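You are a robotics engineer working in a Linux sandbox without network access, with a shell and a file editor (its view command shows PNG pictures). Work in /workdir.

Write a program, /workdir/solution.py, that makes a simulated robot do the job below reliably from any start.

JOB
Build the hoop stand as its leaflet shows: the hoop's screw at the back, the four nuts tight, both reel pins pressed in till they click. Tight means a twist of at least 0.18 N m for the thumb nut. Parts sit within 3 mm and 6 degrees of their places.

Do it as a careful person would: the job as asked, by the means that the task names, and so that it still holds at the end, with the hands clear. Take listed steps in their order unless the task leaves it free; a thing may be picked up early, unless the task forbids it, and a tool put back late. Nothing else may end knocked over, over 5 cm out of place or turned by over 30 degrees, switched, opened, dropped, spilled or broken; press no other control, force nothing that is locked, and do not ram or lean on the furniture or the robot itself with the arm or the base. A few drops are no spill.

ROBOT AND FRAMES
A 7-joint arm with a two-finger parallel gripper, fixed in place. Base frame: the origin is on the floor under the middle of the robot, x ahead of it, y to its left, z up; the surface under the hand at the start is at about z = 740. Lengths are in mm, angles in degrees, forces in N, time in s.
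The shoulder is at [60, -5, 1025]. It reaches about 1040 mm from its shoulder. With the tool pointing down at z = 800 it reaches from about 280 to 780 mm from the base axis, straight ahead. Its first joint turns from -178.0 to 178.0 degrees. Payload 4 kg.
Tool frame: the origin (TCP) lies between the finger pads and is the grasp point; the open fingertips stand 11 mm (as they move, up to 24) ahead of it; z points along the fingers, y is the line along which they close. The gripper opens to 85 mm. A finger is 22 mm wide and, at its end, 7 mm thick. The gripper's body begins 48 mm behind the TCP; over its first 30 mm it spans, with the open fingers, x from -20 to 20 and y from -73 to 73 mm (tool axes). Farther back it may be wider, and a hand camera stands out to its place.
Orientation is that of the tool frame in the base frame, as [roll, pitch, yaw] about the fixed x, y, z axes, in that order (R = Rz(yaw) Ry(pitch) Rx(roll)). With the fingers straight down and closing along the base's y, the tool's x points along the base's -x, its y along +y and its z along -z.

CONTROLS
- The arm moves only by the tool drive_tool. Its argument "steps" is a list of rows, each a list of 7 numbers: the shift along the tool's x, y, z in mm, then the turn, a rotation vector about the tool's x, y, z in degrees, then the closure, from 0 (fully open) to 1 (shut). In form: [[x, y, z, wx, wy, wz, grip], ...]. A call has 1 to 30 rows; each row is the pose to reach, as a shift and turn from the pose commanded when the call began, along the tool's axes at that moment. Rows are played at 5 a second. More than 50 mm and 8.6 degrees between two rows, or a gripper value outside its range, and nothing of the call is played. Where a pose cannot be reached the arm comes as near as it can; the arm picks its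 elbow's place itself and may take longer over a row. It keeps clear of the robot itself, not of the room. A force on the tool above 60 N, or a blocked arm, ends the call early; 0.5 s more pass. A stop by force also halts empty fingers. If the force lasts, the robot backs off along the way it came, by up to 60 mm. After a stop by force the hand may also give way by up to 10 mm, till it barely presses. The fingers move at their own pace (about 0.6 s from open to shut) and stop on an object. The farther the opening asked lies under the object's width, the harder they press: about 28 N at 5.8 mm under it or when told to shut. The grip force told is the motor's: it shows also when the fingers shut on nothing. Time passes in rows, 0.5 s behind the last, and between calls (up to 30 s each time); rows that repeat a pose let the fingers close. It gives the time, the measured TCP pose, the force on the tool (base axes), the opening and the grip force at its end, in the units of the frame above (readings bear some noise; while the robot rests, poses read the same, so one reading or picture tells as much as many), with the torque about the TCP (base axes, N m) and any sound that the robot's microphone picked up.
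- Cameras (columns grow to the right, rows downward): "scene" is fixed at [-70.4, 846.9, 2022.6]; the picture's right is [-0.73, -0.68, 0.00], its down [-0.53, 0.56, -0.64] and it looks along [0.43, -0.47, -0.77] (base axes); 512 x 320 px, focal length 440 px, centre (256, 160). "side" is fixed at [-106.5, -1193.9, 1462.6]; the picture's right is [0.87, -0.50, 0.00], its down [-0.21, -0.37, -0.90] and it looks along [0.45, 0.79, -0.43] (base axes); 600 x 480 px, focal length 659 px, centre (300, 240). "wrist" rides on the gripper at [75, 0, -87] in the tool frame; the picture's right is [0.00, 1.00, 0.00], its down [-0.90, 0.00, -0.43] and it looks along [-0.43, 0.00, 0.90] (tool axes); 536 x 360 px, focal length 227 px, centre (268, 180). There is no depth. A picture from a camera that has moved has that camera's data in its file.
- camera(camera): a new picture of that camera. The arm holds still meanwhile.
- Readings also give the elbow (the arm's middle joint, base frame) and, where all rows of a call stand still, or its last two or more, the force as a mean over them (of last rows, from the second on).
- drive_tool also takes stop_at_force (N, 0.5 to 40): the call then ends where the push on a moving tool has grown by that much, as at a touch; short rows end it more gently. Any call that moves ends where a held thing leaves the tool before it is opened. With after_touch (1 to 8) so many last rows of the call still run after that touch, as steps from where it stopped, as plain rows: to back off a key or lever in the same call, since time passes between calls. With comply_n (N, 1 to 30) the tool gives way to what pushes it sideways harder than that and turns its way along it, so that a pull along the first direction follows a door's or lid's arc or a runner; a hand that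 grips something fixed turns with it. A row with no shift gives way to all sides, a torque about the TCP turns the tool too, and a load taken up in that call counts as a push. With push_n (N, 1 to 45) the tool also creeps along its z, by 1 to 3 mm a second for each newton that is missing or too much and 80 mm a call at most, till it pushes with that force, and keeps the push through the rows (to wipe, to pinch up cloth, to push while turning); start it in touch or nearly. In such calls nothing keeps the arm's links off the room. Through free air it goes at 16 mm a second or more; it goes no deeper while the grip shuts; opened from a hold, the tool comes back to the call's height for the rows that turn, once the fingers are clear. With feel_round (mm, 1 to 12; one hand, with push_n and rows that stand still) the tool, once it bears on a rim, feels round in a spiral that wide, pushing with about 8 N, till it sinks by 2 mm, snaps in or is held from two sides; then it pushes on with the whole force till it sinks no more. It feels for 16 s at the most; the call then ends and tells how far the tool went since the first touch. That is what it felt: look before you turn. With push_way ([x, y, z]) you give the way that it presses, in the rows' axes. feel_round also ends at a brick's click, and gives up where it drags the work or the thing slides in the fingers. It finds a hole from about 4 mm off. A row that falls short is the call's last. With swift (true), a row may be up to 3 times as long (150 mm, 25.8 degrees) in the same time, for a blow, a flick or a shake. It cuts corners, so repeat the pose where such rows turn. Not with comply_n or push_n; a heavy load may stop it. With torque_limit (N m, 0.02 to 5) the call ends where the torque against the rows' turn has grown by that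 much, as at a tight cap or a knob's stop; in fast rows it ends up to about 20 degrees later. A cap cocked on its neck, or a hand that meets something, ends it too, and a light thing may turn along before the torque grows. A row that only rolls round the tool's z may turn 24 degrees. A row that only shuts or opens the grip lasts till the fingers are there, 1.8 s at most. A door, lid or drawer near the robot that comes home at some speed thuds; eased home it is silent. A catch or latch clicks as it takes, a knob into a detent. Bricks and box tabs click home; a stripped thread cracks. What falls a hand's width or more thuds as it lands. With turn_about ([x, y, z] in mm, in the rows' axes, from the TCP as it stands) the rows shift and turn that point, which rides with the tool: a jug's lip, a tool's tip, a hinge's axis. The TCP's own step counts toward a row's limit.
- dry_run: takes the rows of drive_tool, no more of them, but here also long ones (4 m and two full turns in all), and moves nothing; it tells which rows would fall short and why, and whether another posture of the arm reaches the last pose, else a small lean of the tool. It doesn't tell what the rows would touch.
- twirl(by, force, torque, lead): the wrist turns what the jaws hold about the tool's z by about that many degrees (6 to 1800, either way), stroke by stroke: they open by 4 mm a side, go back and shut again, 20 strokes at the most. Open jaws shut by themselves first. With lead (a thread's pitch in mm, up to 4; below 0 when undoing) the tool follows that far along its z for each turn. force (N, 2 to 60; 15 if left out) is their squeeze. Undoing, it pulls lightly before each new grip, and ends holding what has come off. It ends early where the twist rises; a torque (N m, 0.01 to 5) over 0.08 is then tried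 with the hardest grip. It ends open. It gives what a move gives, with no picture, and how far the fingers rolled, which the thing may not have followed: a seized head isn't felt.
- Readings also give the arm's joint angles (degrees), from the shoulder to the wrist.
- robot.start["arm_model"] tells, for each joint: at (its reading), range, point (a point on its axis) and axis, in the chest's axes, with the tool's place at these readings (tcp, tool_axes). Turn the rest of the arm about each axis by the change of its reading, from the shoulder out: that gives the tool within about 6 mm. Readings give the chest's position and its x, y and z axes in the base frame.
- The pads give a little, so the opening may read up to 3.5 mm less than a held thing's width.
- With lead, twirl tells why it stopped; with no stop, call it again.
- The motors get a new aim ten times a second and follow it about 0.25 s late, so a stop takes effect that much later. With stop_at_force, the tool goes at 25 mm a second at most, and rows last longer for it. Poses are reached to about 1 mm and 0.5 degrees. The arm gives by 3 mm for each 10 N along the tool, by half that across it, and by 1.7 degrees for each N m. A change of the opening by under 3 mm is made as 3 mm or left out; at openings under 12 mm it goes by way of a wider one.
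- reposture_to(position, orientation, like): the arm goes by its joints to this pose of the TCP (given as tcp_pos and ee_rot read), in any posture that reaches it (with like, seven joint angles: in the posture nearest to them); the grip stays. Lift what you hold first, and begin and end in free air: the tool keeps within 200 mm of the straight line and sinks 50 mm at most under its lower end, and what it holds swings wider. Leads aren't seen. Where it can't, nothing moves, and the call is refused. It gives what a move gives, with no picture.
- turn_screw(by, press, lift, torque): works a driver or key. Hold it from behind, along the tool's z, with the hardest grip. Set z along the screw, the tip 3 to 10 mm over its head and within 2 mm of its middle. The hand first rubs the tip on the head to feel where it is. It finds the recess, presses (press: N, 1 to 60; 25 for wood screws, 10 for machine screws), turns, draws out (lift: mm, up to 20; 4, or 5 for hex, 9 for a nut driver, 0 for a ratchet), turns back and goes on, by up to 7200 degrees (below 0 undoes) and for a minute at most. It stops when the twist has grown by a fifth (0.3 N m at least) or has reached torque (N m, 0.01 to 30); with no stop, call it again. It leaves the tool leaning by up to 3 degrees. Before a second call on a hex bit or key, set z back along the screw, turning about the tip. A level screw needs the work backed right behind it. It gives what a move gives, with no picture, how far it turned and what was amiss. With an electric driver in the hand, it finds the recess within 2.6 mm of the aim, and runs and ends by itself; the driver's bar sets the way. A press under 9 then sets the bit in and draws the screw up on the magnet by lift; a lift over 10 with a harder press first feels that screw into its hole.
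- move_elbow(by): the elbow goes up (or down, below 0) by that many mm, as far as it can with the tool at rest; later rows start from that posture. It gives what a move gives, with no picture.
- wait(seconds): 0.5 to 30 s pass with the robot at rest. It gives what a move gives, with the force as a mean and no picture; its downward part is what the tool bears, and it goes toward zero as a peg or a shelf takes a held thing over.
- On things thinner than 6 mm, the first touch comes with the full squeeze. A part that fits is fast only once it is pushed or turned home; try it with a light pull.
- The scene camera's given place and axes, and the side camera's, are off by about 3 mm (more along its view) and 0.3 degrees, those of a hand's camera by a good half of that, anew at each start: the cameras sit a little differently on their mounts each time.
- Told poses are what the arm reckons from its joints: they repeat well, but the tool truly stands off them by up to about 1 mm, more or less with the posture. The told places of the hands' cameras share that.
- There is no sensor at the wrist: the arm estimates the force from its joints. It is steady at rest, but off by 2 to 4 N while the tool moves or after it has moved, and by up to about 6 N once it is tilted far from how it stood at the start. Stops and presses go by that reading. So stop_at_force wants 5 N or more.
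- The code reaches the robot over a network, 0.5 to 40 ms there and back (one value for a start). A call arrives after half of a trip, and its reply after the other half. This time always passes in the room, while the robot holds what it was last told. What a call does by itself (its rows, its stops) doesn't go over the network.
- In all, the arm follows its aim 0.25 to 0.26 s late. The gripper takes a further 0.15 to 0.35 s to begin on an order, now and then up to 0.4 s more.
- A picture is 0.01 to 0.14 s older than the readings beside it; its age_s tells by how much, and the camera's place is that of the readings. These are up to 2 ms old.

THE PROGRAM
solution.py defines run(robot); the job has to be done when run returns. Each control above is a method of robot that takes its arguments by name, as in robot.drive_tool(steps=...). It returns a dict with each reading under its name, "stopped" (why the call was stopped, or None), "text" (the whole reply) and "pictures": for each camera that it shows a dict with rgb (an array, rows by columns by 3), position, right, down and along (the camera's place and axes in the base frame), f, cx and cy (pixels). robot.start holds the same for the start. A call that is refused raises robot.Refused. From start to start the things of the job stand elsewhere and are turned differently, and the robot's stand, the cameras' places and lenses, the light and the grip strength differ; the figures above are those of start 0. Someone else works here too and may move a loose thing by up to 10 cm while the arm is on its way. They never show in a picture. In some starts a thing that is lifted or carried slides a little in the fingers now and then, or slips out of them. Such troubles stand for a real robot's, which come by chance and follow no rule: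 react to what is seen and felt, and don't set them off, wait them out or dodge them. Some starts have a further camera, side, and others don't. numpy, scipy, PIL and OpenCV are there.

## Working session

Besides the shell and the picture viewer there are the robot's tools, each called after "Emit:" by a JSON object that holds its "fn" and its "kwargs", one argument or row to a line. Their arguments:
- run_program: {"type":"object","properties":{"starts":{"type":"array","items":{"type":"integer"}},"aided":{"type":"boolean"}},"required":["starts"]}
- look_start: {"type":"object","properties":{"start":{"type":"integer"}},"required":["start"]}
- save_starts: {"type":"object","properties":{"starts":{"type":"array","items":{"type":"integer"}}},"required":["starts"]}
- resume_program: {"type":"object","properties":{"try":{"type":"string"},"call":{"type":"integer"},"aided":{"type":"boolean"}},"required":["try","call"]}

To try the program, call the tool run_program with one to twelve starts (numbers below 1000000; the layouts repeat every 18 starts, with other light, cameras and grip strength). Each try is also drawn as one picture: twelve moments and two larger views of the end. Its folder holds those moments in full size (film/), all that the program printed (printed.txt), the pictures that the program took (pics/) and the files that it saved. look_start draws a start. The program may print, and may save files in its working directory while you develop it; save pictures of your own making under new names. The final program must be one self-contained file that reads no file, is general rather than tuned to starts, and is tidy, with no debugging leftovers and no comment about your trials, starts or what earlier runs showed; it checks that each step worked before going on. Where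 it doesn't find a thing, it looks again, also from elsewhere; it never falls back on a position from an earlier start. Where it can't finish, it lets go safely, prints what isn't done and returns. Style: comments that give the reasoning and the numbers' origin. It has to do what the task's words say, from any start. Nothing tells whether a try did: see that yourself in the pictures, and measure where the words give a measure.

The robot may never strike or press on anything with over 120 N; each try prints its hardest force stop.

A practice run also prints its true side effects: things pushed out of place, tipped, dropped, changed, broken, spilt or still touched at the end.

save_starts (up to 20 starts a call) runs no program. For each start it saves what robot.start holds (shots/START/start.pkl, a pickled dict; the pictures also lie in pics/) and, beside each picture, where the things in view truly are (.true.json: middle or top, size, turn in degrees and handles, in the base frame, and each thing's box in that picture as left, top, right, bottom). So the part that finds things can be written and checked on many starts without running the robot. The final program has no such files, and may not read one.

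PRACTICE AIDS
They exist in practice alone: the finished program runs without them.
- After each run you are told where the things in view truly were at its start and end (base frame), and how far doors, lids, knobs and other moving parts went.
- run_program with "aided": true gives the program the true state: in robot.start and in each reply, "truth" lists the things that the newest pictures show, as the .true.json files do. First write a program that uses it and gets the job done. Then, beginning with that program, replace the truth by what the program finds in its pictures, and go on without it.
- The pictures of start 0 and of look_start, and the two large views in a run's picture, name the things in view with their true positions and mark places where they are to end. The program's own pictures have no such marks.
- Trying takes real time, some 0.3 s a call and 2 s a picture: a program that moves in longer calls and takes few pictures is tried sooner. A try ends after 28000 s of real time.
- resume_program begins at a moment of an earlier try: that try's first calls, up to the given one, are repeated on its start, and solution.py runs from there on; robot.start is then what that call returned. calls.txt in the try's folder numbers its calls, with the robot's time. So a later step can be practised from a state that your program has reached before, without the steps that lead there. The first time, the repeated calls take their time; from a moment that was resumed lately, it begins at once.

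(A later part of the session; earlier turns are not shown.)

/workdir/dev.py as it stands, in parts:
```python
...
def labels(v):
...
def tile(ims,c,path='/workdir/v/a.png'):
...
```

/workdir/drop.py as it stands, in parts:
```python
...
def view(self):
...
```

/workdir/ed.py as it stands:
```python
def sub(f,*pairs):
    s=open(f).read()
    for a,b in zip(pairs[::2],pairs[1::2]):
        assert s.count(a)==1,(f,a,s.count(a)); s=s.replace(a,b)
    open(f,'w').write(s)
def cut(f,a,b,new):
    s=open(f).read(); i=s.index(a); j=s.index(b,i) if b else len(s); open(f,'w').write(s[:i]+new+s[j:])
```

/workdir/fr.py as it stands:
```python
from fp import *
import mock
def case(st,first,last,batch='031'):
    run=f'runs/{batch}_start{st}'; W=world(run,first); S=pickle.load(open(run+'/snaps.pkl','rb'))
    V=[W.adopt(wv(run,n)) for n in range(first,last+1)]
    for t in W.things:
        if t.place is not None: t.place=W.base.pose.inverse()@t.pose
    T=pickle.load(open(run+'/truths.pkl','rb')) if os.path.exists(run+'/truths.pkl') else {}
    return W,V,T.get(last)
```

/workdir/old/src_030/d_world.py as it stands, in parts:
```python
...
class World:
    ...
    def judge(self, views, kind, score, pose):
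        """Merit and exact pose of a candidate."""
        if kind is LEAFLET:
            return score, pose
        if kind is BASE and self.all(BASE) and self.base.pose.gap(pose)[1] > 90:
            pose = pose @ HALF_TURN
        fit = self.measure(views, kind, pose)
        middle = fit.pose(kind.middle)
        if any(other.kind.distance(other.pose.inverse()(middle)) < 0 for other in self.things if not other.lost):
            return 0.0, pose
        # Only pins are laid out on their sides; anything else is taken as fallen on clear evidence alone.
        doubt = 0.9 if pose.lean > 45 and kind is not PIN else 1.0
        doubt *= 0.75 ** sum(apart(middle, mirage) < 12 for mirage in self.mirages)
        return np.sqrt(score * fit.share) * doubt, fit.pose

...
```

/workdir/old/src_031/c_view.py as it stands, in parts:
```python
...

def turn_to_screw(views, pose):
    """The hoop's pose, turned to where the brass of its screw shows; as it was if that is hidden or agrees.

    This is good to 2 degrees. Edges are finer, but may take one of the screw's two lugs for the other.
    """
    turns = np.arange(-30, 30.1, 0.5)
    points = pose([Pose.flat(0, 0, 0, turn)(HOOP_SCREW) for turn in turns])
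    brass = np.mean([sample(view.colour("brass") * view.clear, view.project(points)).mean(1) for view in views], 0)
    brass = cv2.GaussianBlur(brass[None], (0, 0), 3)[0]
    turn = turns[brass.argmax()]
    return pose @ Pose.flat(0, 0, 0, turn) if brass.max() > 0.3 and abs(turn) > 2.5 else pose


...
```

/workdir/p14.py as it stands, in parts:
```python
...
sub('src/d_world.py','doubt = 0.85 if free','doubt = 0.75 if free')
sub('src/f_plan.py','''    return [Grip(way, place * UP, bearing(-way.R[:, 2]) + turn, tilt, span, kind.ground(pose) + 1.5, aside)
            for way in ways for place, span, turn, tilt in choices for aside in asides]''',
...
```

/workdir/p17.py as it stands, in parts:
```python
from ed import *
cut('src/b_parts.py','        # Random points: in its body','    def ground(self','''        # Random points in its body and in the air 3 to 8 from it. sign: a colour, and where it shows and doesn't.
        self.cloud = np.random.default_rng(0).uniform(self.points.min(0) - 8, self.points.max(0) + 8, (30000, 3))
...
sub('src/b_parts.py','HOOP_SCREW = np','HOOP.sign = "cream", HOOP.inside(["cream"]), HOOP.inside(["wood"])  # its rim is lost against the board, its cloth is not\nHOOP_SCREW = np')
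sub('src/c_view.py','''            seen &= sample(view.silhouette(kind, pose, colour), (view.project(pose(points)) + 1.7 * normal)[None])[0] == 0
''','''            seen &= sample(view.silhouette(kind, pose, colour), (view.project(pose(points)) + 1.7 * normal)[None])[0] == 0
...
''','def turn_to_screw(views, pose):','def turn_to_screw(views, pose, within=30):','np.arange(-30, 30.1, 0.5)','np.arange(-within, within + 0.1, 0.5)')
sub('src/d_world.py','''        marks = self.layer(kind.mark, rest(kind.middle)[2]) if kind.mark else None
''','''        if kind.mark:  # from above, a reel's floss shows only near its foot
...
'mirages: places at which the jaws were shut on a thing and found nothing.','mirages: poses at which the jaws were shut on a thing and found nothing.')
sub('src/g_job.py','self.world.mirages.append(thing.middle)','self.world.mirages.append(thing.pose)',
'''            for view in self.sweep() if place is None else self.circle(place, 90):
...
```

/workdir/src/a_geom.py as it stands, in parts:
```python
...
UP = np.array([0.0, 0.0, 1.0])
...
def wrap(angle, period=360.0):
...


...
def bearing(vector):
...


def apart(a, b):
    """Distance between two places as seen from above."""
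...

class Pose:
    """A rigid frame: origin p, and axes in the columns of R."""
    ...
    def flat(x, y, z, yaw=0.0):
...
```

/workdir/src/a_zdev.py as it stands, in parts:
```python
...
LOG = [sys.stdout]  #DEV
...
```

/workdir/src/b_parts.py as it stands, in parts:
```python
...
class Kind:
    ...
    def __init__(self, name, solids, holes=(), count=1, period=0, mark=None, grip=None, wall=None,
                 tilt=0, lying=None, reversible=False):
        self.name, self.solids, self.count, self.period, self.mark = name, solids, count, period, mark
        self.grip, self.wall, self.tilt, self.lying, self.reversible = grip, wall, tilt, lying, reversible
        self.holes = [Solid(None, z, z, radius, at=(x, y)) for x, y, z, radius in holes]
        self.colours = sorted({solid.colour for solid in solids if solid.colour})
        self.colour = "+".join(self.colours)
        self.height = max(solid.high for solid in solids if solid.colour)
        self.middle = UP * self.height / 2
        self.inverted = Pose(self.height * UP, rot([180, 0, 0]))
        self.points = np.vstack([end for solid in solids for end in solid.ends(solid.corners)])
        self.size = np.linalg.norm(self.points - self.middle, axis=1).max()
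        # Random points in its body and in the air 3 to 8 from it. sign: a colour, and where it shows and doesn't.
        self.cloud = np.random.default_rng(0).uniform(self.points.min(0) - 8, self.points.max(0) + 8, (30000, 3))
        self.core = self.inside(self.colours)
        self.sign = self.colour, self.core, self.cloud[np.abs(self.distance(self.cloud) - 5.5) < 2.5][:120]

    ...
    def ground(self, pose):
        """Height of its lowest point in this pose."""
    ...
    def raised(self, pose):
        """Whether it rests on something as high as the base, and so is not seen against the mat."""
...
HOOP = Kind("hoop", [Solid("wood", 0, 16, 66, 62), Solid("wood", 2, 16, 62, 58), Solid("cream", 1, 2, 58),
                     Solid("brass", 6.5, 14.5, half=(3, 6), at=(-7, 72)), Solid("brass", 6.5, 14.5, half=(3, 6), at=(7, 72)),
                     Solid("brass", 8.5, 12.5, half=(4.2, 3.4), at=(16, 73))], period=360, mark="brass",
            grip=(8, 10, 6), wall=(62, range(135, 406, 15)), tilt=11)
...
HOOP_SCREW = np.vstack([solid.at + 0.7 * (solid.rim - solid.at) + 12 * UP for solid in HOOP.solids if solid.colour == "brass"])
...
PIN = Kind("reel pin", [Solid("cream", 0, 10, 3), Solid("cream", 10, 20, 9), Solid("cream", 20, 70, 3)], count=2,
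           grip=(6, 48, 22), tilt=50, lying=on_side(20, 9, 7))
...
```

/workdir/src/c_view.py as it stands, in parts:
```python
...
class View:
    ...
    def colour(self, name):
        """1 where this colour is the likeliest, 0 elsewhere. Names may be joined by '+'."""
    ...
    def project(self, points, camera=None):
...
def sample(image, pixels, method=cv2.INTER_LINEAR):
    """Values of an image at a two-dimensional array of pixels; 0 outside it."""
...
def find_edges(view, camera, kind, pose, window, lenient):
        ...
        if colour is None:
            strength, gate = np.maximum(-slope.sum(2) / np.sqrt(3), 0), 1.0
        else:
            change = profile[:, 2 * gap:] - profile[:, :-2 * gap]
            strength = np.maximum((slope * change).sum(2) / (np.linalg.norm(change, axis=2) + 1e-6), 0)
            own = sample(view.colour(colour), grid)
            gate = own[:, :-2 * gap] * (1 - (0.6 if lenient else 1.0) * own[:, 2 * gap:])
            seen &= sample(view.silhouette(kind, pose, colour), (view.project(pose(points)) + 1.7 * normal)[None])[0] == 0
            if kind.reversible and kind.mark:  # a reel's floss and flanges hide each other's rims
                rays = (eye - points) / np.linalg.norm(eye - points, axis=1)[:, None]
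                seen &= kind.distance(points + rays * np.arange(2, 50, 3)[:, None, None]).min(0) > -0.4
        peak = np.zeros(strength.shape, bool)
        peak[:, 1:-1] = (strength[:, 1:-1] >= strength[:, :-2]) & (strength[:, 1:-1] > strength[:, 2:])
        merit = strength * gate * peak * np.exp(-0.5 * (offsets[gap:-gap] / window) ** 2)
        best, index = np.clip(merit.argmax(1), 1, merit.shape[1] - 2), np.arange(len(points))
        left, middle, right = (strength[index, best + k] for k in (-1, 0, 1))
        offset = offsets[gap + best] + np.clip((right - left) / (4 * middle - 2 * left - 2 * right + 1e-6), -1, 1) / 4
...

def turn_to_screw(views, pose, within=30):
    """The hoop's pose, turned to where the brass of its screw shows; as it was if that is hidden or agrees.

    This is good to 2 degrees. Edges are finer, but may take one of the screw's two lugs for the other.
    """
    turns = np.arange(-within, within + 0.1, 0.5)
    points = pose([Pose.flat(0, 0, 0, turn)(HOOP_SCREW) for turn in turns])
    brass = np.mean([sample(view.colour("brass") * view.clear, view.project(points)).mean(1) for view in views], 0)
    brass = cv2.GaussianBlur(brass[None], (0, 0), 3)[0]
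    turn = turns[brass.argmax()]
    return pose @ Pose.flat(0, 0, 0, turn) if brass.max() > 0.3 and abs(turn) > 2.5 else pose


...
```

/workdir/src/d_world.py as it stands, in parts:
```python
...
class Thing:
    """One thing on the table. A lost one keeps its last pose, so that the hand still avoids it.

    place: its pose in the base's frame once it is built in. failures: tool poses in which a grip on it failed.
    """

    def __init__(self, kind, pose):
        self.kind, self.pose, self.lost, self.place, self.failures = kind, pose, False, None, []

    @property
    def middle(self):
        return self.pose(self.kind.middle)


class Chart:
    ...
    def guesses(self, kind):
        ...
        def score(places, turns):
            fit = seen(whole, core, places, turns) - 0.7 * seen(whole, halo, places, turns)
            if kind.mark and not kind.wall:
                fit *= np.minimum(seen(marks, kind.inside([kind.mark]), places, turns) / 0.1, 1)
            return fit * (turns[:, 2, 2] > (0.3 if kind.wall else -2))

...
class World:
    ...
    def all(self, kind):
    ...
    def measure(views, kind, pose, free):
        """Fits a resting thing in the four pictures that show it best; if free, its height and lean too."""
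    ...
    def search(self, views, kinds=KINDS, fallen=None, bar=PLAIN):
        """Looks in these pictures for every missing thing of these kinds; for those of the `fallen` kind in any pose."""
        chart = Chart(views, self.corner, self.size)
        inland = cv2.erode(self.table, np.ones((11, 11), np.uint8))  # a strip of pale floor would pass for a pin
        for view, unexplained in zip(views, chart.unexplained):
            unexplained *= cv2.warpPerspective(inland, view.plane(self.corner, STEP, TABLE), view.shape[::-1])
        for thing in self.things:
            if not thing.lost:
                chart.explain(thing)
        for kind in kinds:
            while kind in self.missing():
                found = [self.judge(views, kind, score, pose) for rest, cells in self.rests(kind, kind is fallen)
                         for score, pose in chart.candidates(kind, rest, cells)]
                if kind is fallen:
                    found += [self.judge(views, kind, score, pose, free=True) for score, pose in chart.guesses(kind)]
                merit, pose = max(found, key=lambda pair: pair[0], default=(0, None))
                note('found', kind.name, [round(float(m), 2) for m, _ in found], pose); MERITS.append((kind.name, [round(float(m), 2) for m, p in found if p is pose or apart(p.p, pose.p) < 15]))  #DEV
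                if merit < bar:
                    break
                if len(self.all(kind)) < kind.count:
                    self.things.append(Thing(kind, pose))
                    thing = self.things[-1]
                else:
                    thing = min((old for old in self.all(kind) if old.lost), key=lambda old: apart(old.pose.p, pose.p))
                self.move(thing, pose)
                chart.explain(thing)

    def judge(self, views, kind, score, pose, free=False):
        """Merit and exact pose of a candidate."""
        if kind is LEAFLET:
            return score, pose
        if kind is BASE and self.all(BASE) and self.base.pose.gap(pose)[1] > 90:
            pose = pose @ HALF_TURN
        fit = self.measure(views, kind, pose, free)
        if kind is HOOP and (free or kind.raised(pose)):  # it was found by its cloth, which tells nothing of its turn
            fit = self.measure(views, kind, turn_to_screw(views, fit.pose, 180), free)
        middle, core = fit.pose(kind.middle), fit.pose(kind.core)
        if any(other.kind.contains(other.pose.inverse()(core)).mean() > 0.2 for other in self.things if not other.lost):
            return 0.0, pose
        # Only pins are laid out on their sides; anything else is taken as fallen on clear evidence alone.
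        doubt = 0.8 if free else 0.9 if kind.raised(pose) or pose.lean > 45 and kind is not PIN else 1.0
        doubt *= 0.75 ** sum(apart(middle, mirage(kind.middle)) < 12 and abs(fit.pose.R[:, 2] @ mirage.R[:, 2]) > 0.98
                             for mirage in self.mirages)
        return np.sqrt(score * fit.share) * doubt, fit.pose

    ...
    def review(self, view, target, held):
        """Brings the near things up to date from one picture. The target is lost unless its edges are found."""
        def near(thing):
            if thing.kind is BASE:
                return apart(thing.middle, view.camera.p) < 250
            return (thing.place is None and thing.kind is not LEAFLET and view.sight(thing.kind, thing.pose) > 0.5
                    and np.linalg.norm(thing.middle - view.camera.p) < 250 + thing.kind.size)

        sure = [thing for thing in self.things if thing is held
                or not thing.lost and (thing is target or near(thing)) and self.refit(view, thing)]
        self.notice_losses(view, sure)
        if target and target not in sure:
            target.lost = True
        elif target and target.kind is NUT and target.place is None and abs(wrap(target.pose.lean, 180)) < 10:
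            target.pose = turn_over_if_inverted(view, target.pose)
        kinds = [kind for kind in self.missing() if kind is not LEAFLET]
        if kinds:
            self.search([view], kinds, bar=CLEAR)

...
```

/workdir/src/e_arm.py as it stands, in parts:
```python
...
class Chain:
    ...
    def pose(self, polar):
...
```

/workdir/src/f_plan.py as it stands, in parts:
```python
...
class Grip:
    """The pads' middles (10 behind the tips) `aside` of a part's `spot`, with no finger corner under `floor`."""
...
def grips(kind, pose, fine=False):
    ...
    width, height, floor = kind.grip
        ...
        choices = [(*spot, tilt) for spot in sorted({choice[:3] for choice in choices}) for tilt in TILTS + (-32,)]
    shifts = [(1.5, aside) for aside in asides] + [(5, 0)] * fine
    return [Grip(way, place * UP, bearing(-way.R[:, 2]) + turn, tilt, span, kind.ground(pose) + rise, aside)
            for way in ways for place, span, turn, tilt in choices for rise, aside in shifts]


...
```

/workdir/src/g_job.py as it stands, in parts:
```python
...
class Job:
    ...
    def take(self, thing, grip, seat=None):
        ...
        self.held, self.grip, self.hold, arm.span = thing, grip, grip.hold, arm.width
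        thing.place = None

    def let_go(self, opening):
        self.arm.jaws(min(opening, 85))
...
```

```bash
cd /workdir; cat > p18.py <<'EOF'
from ed import *
sub('src/b_parts.py','''        self.colour = "+".join(self.colours)
''','''        self.colour, self.dyed = "+".join(self.colours), mark in ("green", "purple", "red")
''')
sub('src/c_view.py',"if kind.reversible and kind.mark:  # a reel's floss and flanges hide each other's rims","if kind.dyed:  # its dyed and its wooden solids hide each other's rims")
sub('src/d_world.py','if kind.mark and not kind.wall:','if kind.dyed:',
'        doubt *= 0.75 ** sum','        doubt *= 1.25 if kind.dyed else 1.0  # nothing else has its colour\n        doubt *= 0.75 ** sum')
sub('src/f_plan.py','''    shifts = [(1.5, aside) for aside in asides] + [(5, 0)] * fine
    return [Grip(way, place * UP, bearing(-way.R[:, 2]) + turn, tilt, span, kind.ground(pose) + rise, aside)
            for way in ways for place, span, turn, tilt in choices for rise, aside in shifts]''',
'''    # The fingertips go nearly as low as the part does, or as a last resort just past its axis.
    return [Grip(way, place * UP, bearing(-way.R[:, 2]) + turn, tilt, span, floor, aside)
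            for way in ways for place, span, turn, tilt in choices
            for floor, aside in [(kind.ground(pose) + 1.5, aside) for aside in asides] + [(way(place * UP)[2] - 3, 0)] * fine]''')
EOF
python p18.py; OMP_NUM_THREADS=1 python fr2.py | tail -36; cat > fr4.py <<'EOF'
from fr import *
LOG[0]=None; ims=[]
for st,a,b in [(300,54,57),(306,48,51),(310,38,41)]:
    W,V,T=case(st,a,b); th=W.all(HOOP)[0]; W.search(V,[HOOP],fallen=HOOP); pose=th.pose
    turns=np.arange(-180,180,4.); pts=pose([Pose.flat(0,0,0,t)(HOOP_SCREW) for t in turns])
    br=np.array([sample(v.colour('brass')*v.clear,v.project(pts)).mean(1) for v in V]); cl=np.array([sample(v.clear,v.project(pts)).mean(1) for v in V])
    i=br.mean(0).argmax(); print(st,turns[i],br[:,i],cl[:,i],'second',np.sort(br.mean(0)[np.abs(wrap(turns-turns[i]))>20])[-1])
    for v in V:
        c=v.project(pts[i].mean(0))*3
        ims+=[cv2.getRectSubPix(cv2.resize(x,None,fx=3,fy=3,interpolation=cv2.INTER_NEAREST),(180,180),tuple(map(float,c))) for x in (np.uint8(v.rgb),labels(v))]
tile(ims,8)
EOF
OMP_NUM_THREADS=1 python fr4.py
```

```text
      grip (array([536.51,   1.51, 805.98]), 0, 32, 52, np.float64(0.3), 0, 0)
302 green reel [584.0, 258.0, 793.0] 0 151.0 3s
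   m0.47 rest sc0.39 [585.01 258.15 793.00] l0 y0
   m0.42 rest sc0.36 [585.25 258.20 783.00] l0 y0
   m0.36 free sc0.49 [590.80 256.69 783.97] l113 y-117
      grip (array([585.01, 258.15, 815.98]), 0, 32, 52, np.float64(0.2), 0, 0)
311 purple reel [528.0, 150.0, 793.0] 0 -96.0 3s
   m0.56 rest sc0.53 [528.16 151.17 793.00] l0 y0
   m0.46 rest sc0.50 [528.11 151.36 783.00] l0 y0
   m0.32 rest sc0.53 [529.84 150.32 778.00] l90 y141
      grip (array([528.16, 151.17, 815.98]), 0, 32, 52, np.float64(0.2), 0, 0)
308 reel pin [511.0, 256.0, 764.0] 79 -57.0 2s
   m0.67 free sc0.79 [511.48 255.72 765.72] l77 y-14
   m0.67 free sc0.79 [511.48 255.74 765.76] l77 y-17
   m0.67 free sc0.78 [511.49 255.76 765.76] l77 y-14
      grip (array([500.33, 225.39, 795.4 ]), 32, 6, 26, np.float64(0.1), 45, 0)
302 pincushion [543.0, 208.0, 771.0] 0 84.0 5s
   m0.58 rest sc0.78 [543.39 208.16 784.00] l90 y-3
   m0.57 rest sc0.69 [543.77 208.85 771.25] l0 y0
   m0.57 free sc0.68 [542.83 208.14 772.99] l73 y-96
      grip (array([543.16, 203.64, 796.45]), 20, 38.5, 58.5, np.float64(0.2), 90, 3)
307 thumb nut [517.0, 101.0, 864.0] 0 -28.0 2s
   m0.75 rest sc0.80 [517.75 101.04 864.00] l0 y0
   m0.48 free sc0.71 [518.34 102.83 869.27] l141 y139
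   m0.48 free sc0.70 [518.25 101.64 868.43] l167 y145
      grip (array([517.75, 101.04, 884.56]), 0, 25, 45, np.float64(0.3), 0, 0)
308 thumb nut [408.0, 408.0, 864.0] 0 -95.0 3s
   m0.67 rest sc0.62 [408.35 408.22 864.00] l0 y0
   m0.47 free sc0.62 [404.68 406.41 866.48] l99 y-66
   m0.47 free sc0.62 [404.59 406.29 866.68] l100 y-66
      grip (array([408.35, 408.22, 884.56]), 0, 25, 45, np.float64(0.3), 0, 0)
309 thumb nut [445.0, 0.0, 864.0] 0 160.0 2s
   m0.75 rest sc0.79 [444.92 -0.29 864.00] l0 y0
   m0.47 free sc0.72 [442.24 -3.35 865.95] l94 y132
   m0.47 free sc0.73 [442.61 -0.68 868.17] l131 y-93
      grip (array([444.92,  -0.29, 884.56]), 0, 25, 45, np.float64(0.3), 0, 0)
300 84.0 [0.43 0.   0.   0.68] [1. 1. 1. 1.] second 0.006984545
306 0.0 [0.95 0.9  0.12 1.  ] [1.   1.   0.12 1.  ] second 0.037544586
310 0.0 [0.83 0.93 0.   0.57] [1. 1. 0. 1.] second 0.10992697
```

View /workdir/v/a.png

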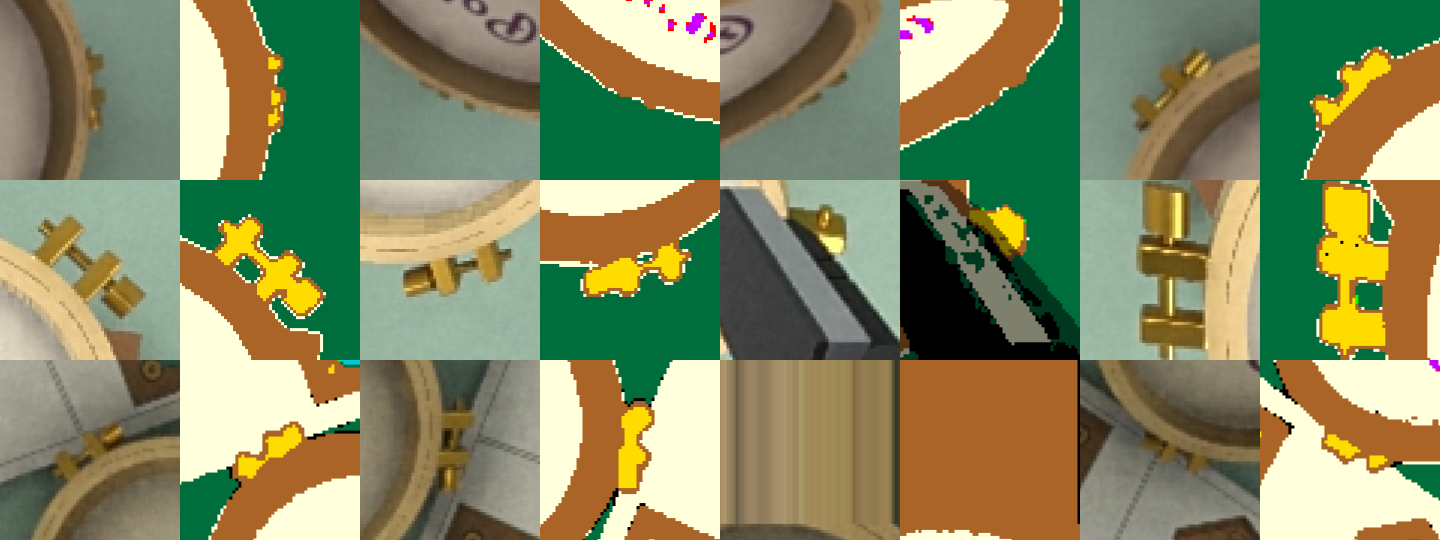

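```bash
cd /workdir; cat > p19.py <<'EOF'
from ed import *
sub('src/c_view.py','def turn_to_screw(views, pose, within=30):','def turn_to_screw(views, pose):',
'''    turns = np.arange(-within, within + 0.1, 0.5)
''','''    within = 180 if len(views) > 1 else 30  # in a single picture, a nut in the background could pass for it
    turns = np.arange(-within, within + 0.1, 0.5)
''','brass = np.mean([sample(view.colour("brass")','brass = np.sum([sample(view.colour("brass")')
sub('src/d_world.py','''        if kind is HOOP and (free or kind.raised(pose)):  # it was found by its cloth, which tells nothing of its turn
            fit = self.measure(views, kind, turn_to_screw(views, fit.pose, 180), free)
''','''        if free:  # a fit from far off gets only part of the way
            fit = self.measure(views, kind, fit.pose, free)
''','0.9 if kind.raised(pose) or pose.lean > 45 and kind is not PIN','0.9 if pose.lean > 45 and kind is not PIN',
'''key=lambda old: apart(old.pose.p, pose.p))
''','''key=lambda old: apart(old.pose.p, pose.p))
                    thing.faint = len(views) > 1 and apart(thing.middle, pose(kind.middle)) < 4
''','''        if target and target not in sure:
            target.lost = True
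''','''        if target and target not in sure:
            target.lost = target.lost or not target.faint
''','''    place: its pose in the base's frame once it is built in. failures: tool poses in which a grip on it failed.
''','''    place: its pose in the base's frame once it is built in. failures: tool poses in which a grip on it failed.
    faint: a search has found it where a single look had missed it, so such a miss proves nothing.
''','''kind, pose, False, None, []
''','''kind, pose, False, None, []
        self.faint = False
''')
sub('src/g_job.py','''        thing.place = None

    def let_go''','''        thing.place, thing.faint = None, False

    def let_go''')
EOF
python p19.py; OMP_NUM_THREADS=1 python fr2.py | grep -A1 '^3'| grep -v '^--'; grep -v '      \. ' runs/031_start311/log.txt | awk '$1>470 && $1<760' | grep -vE 'refit (base|pillar|thumb|reel|pin|green|purple)|travel|look' | cut -c1-190
```

```text
300 hoop [622.0, 62.0, 801.0] 32 -152.0 5s
   m0.60 free sc0.80 [622.43 62.28 801.44] l33 y-151
306 hoop [511.0, -11.0, 858.0] 23 -128.0 5s
   m0.64 free sc0.74 [511.50 -11.45 858.10] l23 y-128
310 hoop [573.0, -152.0, 770.0] 0 -77.0 5s
   m0.66 free sc0.89 [572.94 -151.54 770.41] l0 y-77
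301 green reel [536.0, 1.0, 783.0] 0 -86.0 2s
   m0.56 rest sc0.39 [536.51 1.51 783.00] l0 y0
302 green reel [584.0, 258.0, 793.0] 0 151.0 4s
   m0.52 rest sc0.39 [585.01 258.15 793.00] l0 y0
311 purple reel [528.0, 150.0, 793.0] 0 -96.0 3s
   m0.62 rest sc0.53 [528.16 151.17 793.00] l0 y0
308 reel pin [511.0, 256.0, 764.0] 79 -57.0 3s
   m0.68 rest sc0.91 [511.78 255.78 769.17] l97 y-112
302 pincushion [543.0, 208.0, 771.0] 0 84.0 6s
   m0.63 rest sc0.68 [542.55 209.36 781.25] l0 y0
307 thumb nut [517.0, 101.0, 864.0] 0 -28.0 2s
   m0.83 rest sc0.80 [517.75 101.04 864.00] l0 y0
308 thumb nut [408.0, 408.0, 864.0] 0 -95.0 3s
   m0.74 rest sc0.62 [408.35 408.22 864.00] l0 y0
309 thumb nut [445.0, 0.0, 864.0] 0 160.0 2s
   m0.83 rest sc0.79 [444.92 -0.29 864.00] l0 y0
472 DROP clamp ring <-86.4 8.3 142.0 y178.2 l0.1> call 331
474 TROUBLE the part slipped out of the fingers
494 find clamp ring [410.80 355.30 0.00] 58 4
494 found clamp ring [0.0, 0.16, 0.54, 0.54, 0.53, 0.52, 0.41, 0.32] <501.4 380.1 798.7 y-112.1 l51.9>
531 find clamp ring None 66 12
531 found clamp ring [0.0, 0.17, 0.48, 0.53, 0.44, 0.52, 0.52, 0.44] <501.4 380.1 798.7 y67.9 l51.9>
531 TRUE clamp ring {(502, 383, 801): (52, 68.0)} MINE ['[502.70 383.34 801.45] l52']
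539   refit clamp ring 0.87 287 [0.04 -0.33 0.00] 0.09
539 grip clamp ring <501.4 379.7 798.7 y68.0 l51.9> [446.76 416.06 813.20] yaw 59.10 tilt 0 w 15.50 35.50 slant 51.90
544 put down clamp ring <501.4 379.7 798.7 y68.0 l51.9>
549   gauge clamp ring firm 0.90 184 [0.16 -0.79 -0.44 0.13 -0.43 0.01]
558   refit clamp ring 0.86 313 [0.27 0.07 0.00] 0.16
558 grip clamp ring <501.7 379.8 798.7 y68.2 l51.9> [449.54 420.39 815.46] yaw 59.26 tilt -20 w 15.50 35.50 slant 32.22
564 put down clamp ring <501.7 379.8 798.7 y68.2 l51.9>
569   gauge clamp ring firm 0.85 174 [0.64 -0.98 0.46 -0.55 -0.24 0.68]
582   refit clamp ring 0.89 293 [0.21 -0.34 0.00] -0.00
582 grip clamp ring <501.9 379.5 798.7 y68.2 l51.9> [447.14 415.65 813.20] yaw 59.25 tilt 0 w 15.50 35.50 slant 51.90
588 put down clamp ring <501.9 379.5 798.7 y68.2 l51.9>
593   gauge clamp ring firm 0.90 183 [0.15 -0.63 -0.66 0.20 -0.42 0.01]
597 TROUBLE no grip on the clamp ring suits its place
602   refit clamp ring 0.92 282 [0.54 -0.11 0.00] -0.31
602 grip clamp ring <502.4 379.4 798.7 y67.9 l51.9> [567.42 369.56 814.41] yaw 76.44 tilt -10 w 15.50 28.50 slant 42.04
607 put down clamp ring <502.4 379.4 798.7 y67.9 l51.9>
613   gauge clamp ring firm 0.89 181 [1.01 0.16 -0.34 0.24 -0.32 -0.81]
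628   refit clamp ring 0.88 322 [-0.12 0.24 0.00] -0.05
628 grip clamp ring <502.3 379.6 798.7 y67.8 l51.9> [450.43 420.51 815.46] yaw 58.90 tilt -20 w 15.50 35.50 slant 32.22
634 put down clamp ring <502.3 379.6 798.7 y67.8 l51.9>
640   gauge clamp ring firm 0.87 178 [1.50 -1.17 -0.15 -0.61 -0.12 1.61]
648   refit clamp ring 0.88 297 [0.22 0.35 0.00] -0.34
648 grip clamp ring <502.5 380.0 798.7 y67.5 l51.9> [448.22 416.80 813.20] yaw 58.56 tilt 0 w 15.50 35.50 slant 51.90
654 put down clamp ring <502.5 380.0 798.7 y67.5 l51.9>
659   gauge clamp ring firm 0.90 184 [0.33 -0.95 -0.62 0.02 -0.34 0.25]
664 TROUBLE no grip on the clamp ring suits its place
669   refit clamp ring 0.91 277 [-0.20 0.32 0.00] -0.47
669 grip clamp ring <502.3 380.3 798.7 y67.0 l51.9> [567.17 369.50 814.41] yaw 75.58 tilt -10 w 15.50 28.50 slant 42.04
675 put down clamp ring <502.3 380.3 798.7 y67.0 l51.9>
680   gauge clamp ring firm 0.89 180 [0.15 0.43 0.06 0.34 -0.41 -0.31]
696   refit clamp ring 0.84 303 [0.11 -0.00 0.00] -0.17
696 grip clamp ring <502.4 380.3 798.7 y66.8 l51.9> [451.28 422.06 815.46] yaw 57.92 tilt -20 w 15.50 35.50 slant 32.22
703 put down clamp ring <440.0 525.0 740.0 y54.1 l0.0>
711   gauge clamp ring firm 0.86 179 [1.11 -1.27 -0.54 -0.21 -0.51 0.91]
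721   refit clamp ring 0.85 283 [0.06 0.70 0.00] 0.34
721 grip clamp ring <440.1 525.7 740.0 y54.4 l0.0> [501.67 501.35 766.98] yaw 68.43 tilt 0 w 15.50 35.50 slant 0.00
732   gauge clamp ring firm 0.87 210 [-0.72 -0.66 0.42 0.10 0.14 0.75]
736   probe -0.13 [0.52 -0.17]
739 CONFIRM clamp ring 0.79 254 [0.55 0.17 0.07 -0.16 0.30 -0.21]
739 STEP 7 thumb nut call 552
744 grip thumb nut <319.8 118.8 740.0 y0.0 l0.0> [319.79 118.78 767.56] yaw 30.00 tilt 0 w 25 45 slant 0.00
753 TROUBLE the jaws did not shut on the thumb nut
```

```bash
cd /workdir; awk '$1>=739 && $1<=762' runs/031_start311/log.txt | cut -c1-200; echo; grep -v '      \. ' runs/031_start308/log.txt | awk '$1>320 && $1<520' | grep -vE 'refit (base|pillar|thumb|reel|pin|green|purple)|travel|look' | cut -c1-170
```

```text
739 look 85 [480.90 226.90 943.30]
739   refit base 0.72 187 [-0.14 -0.06 0.00] 0.04
739 CONFIRM clamp ring 0.79 254 [0.55 0.17 0.07 -0.16 0.30 -0.21]
739 STEP 7 thumb nut call 552
741       . 553 drive 1  [480.9, 226.9, 943.3] [179.8, -0.5, 13.0] F [-0.6, -0.6, -0.1] w 45.20 j3,7 1.20 -15.00   
741 travel [319.63 118.91 832.56] top 943.30
742       . 554 drive 6  [319.8, 118.2, 833.9] [180.0, 0.1, 30.1] F [0.0, -0.1, 0.7] w 45.20 j3,7 -3.60 3.30   
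744 look 86 [320.00 118.50 833.80]
744   refit base 0.98 80 [0.44 0.39 0.00] 0.05
744   refit pin block 0.79 103 [0.44 -0.33 0.00] 0.17
744   refit thumb nut 0.98 53 [0.15 -0.12 0.00] 0.00
744   refit reel pin 0.87 78 [0.32 -0.20 0.00] -0.34
744   refit reel pin 0.80 51 [0.82 -0.70 0.00] 0.00
744   refit thumb nut 0.75 21 [-0.06 0.77 0.00] 0.00
744   refit thumb nut 0.91 49 [0.06 0.08 0.00] 0.00
744 grip thumb nut <319.8 118.8 740.0 y0.0 l0.0> [319.79 118.78 767.56] yaw 30.00 tilt 0 w 25 45 slant 0.00
744       . 557 drive 1  [319.1, 118.3, 811.9] [-179.9, 0.2, 30.1] F [-0.5, 0.4, 0.9] w 45.20 j3,7 -3.10 2.70   
748       . 558 drive 12 {'stop_at_force': 7} [320.6, 119.0, 767.9] [179.9, -0.4, 30.1] F [-0.8, 0.4, 1.0] w 45.20 j3,7 -1.50 1.70   
748       . 559 drive 1  [320.9, 119.0, 767.9] [-179.9, 0.3, 30.1] F [-0.6, 0.4, 0.7] w 45.20 j3,7 -1.70 1.90   
749       . 560 drive 1  [319.4, 118.8, 767.9] [179.7, 0.0, 29.6] F [-0.9, 0.4, 0.5] w 45.20 j3,7 -0.90 1.10   
751       . 561 drive 1  [319.4, 118.9, 768.0] [179.7, 0.0, 29.6] F [-0.9, 0.4, 0.4] w 0.00 j3,7 -0.90 1.00   
752       . 562 drive 1  [319.4, 118.9, 768.0] [179.7, 0.0, 29.6] F [-0.9, 0.4, 0.4] w 45.60 j3,7 -0.90 1.00   
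753       . 563 drive 2  [319.1, 118.3, 842.6] [179.9, -0.2, 29.7] F [1.2, 1.0, 0.1] w 45.60 j3,7 -3.30 3.00   
753 TROUBLE the jaws did not shut on the thumb nut
754       . 564 drive 1  [319.1, 118.4, 842.7] [180.0, -0.2, 29.7] F [1.3, 1.2, 0.1] w 85.10 j3,7 -3.30 3.00   
754 travel [393.29 166.66 943.00] top 943.00
758       . 565 drive 15  [393.5, 166.7, 942.7] [-179.9, 0.2, 144.7] F [-0.3, -1.3, -0.2] w 85.10 j3,7 -32.90 105.40   
759 travel [405.96 158.89 927.35] top 942.60
760       . 568 move_ 0 {'by': 200} [393.3, 166.7, 942.5] [-179.9, 0.2, 144.5] F [0.0, -1.0, 0.2] w 85.10 j3,7 -9.70 114.50   

323 DROP seat ring <-40.4 0.9 142.2 y89.8 l0.4> call 223
324 TROUBLE the part slipped out of the fingers
344 find seat ring [546.80 367.60 0.00] 37 4
344 found seat ring [0.3, 0.54, 0.53, 0.53, 0.43, 0.42] <489.9 405.1 863.1 y-135.3 l0.1>
379 find seat ring None 45 12
379 found seat ring [0.42, 0.35, 0.26, 0.28, 0.26, 0.3] <489.6 404.9 867.3 y-135.3 l3.9>
379 TRUE seat ring {(490, 405, 870): (0, 45.0)} MINE ['[489.95 405.16 873.79] l4']
389   refit seat ring 0.62 244 [0.29 -0.33 0.00] 0.12
389   refit clamp ring 0.96 225 [-0.95 -0.80 0.00] -0.04
389 grip seat ring <489.9 404.5 867.3 y-135.2 l3.9> [444.49 450.66 894.22] yaw 44.80 tilt 0 w 18.50 38.50 slant 3.85
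396 TROUBLE the jaws did not shut on the seat ring
416 find seat ring [489.93 404.53 867.30] 50 4
416 found seat ring [0.0, 0.26, 0.45, 0.44, 0.52, 0.52, 0.42, 0.3] <473.4 396.7 807.5 y-48.8 l37.4>
452 find seat ring None 58 12
452 found seat ring [0.0, 0.25, 0.52, 0.52, 0.52, 0.43, 0.51, 0.51] <473.4 396.7 807.5 y-48.8 l37.4>
452 TRUE seat ring {(476, 394, 812): (37, 41.0)} MINE ['[475.95 393.76 812.69] l37']
462   refit seat ring 0.88 323 [0.61 0.11 0.00] -0.02
462 grip seat ring <474.0 396.8 807.5 y-48.9 l37.4> [531.10 426.93 824.97] yaw 119.88 tilt 0 w 18.50 38.50 slant 37.36
467 put down seat ring <474.0 396.8 807.5 y-48.9 l37.4>
473   gauge seat ring firm 0.40 72 [1.33 0.68 0.71 -0.65 -0.66 0.76]
473   slid 0.83 160 [-0.11 0.35 1.35 -2.93 0.64 1.33]
476   gauge seat ring firm 0.86 166 [-0.07 0.25 -0.52 0.43 -0.31 -0.15]
495   refit seat ring 0.79 280 [-1.06 -0.00 0.00] 0.58
495 grip seat ring <472.9 396.8 807.5 y-48.3 l37.4> [435.88 343.96 824.84] yaw -37.11 tilt 0 w 18.50 38.50 slant 37.36
500 put down seat ring <472.9 396.8 807.5 y-48.3 l37.4>
506   gauge seat ring firm 0.51 103 [-0.18 -0.96 -0.82 -0.26 -0.73 0.15]
519   refit seat ring 0.80 292 [0.53 0.78 0.00] -0.12
519 grip seat ring <473.4 397.6 807.5 y-48.4 l37.4> [436.30 344.82 824.84] yaw 142.76 tilt 0 w 18.50 38.50 slant 37.36
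```

```bash
cd /workdir; cat mk.sh; wc -l src/*.py; ls
```

```text
#!/bin/bash
# mk.sh final | mk.sh 'python set expr for SKIP'
cd /workdir
if [ "$1" = final ]; then cat src/*.py | grep -v '#DEV$' > solution.py
else cat src/*.py > solution.py; echo "SKIP.update(${1:-()})" >> solution.py; fi
python -c "import ast;ast.parse(open('solution.py').read())" && wc -l solution.py
  104 src/a_geom.py
   20 src/a_zdev.py
  157 src/b_parts.py
  246 src/c_view.py
  327 src/d_world.py
  179 src/e_arm.py
  259 src/f_plan.py
  508 src/g_job.py
 1800 total
bl.py
bl2.py
cf.py
dev.py
drop.py
ed.py
elib.py
fg.py
fg2.py
fg3.py
fg4.py
fg5.py
fp.py
fr.py
fr1.py
fr2.py
fr3.py
fr4.py
gs.py
hl.py
hy.py
hy2.py
hy3.py
hy4.py
hy5.py
last.sh
lk.py
lk2.py
mk.sh
mock.py
mock2.py
mock3.py
mont.py
nutfit.py
nv.py
nv2.py
nv3.py
old
p1.py
p10.py
p11.py
p12.py
p13.py
p14.py
p15.py
p16.py
p17.py
p18.py
p19.py
p2.py
p3.py
p4.py
p5.py
p6.py
p7.py
p8.py
p9.py
pics
pins.py
pins2.py
pins3.py
pins4.py
pins5.py
rg.py
runs
shots
sl.py
slips.py
solution.py
src
st.sh
start0
t1.py
t2.py
t3.py
tools_common.py
v
zf.py
```

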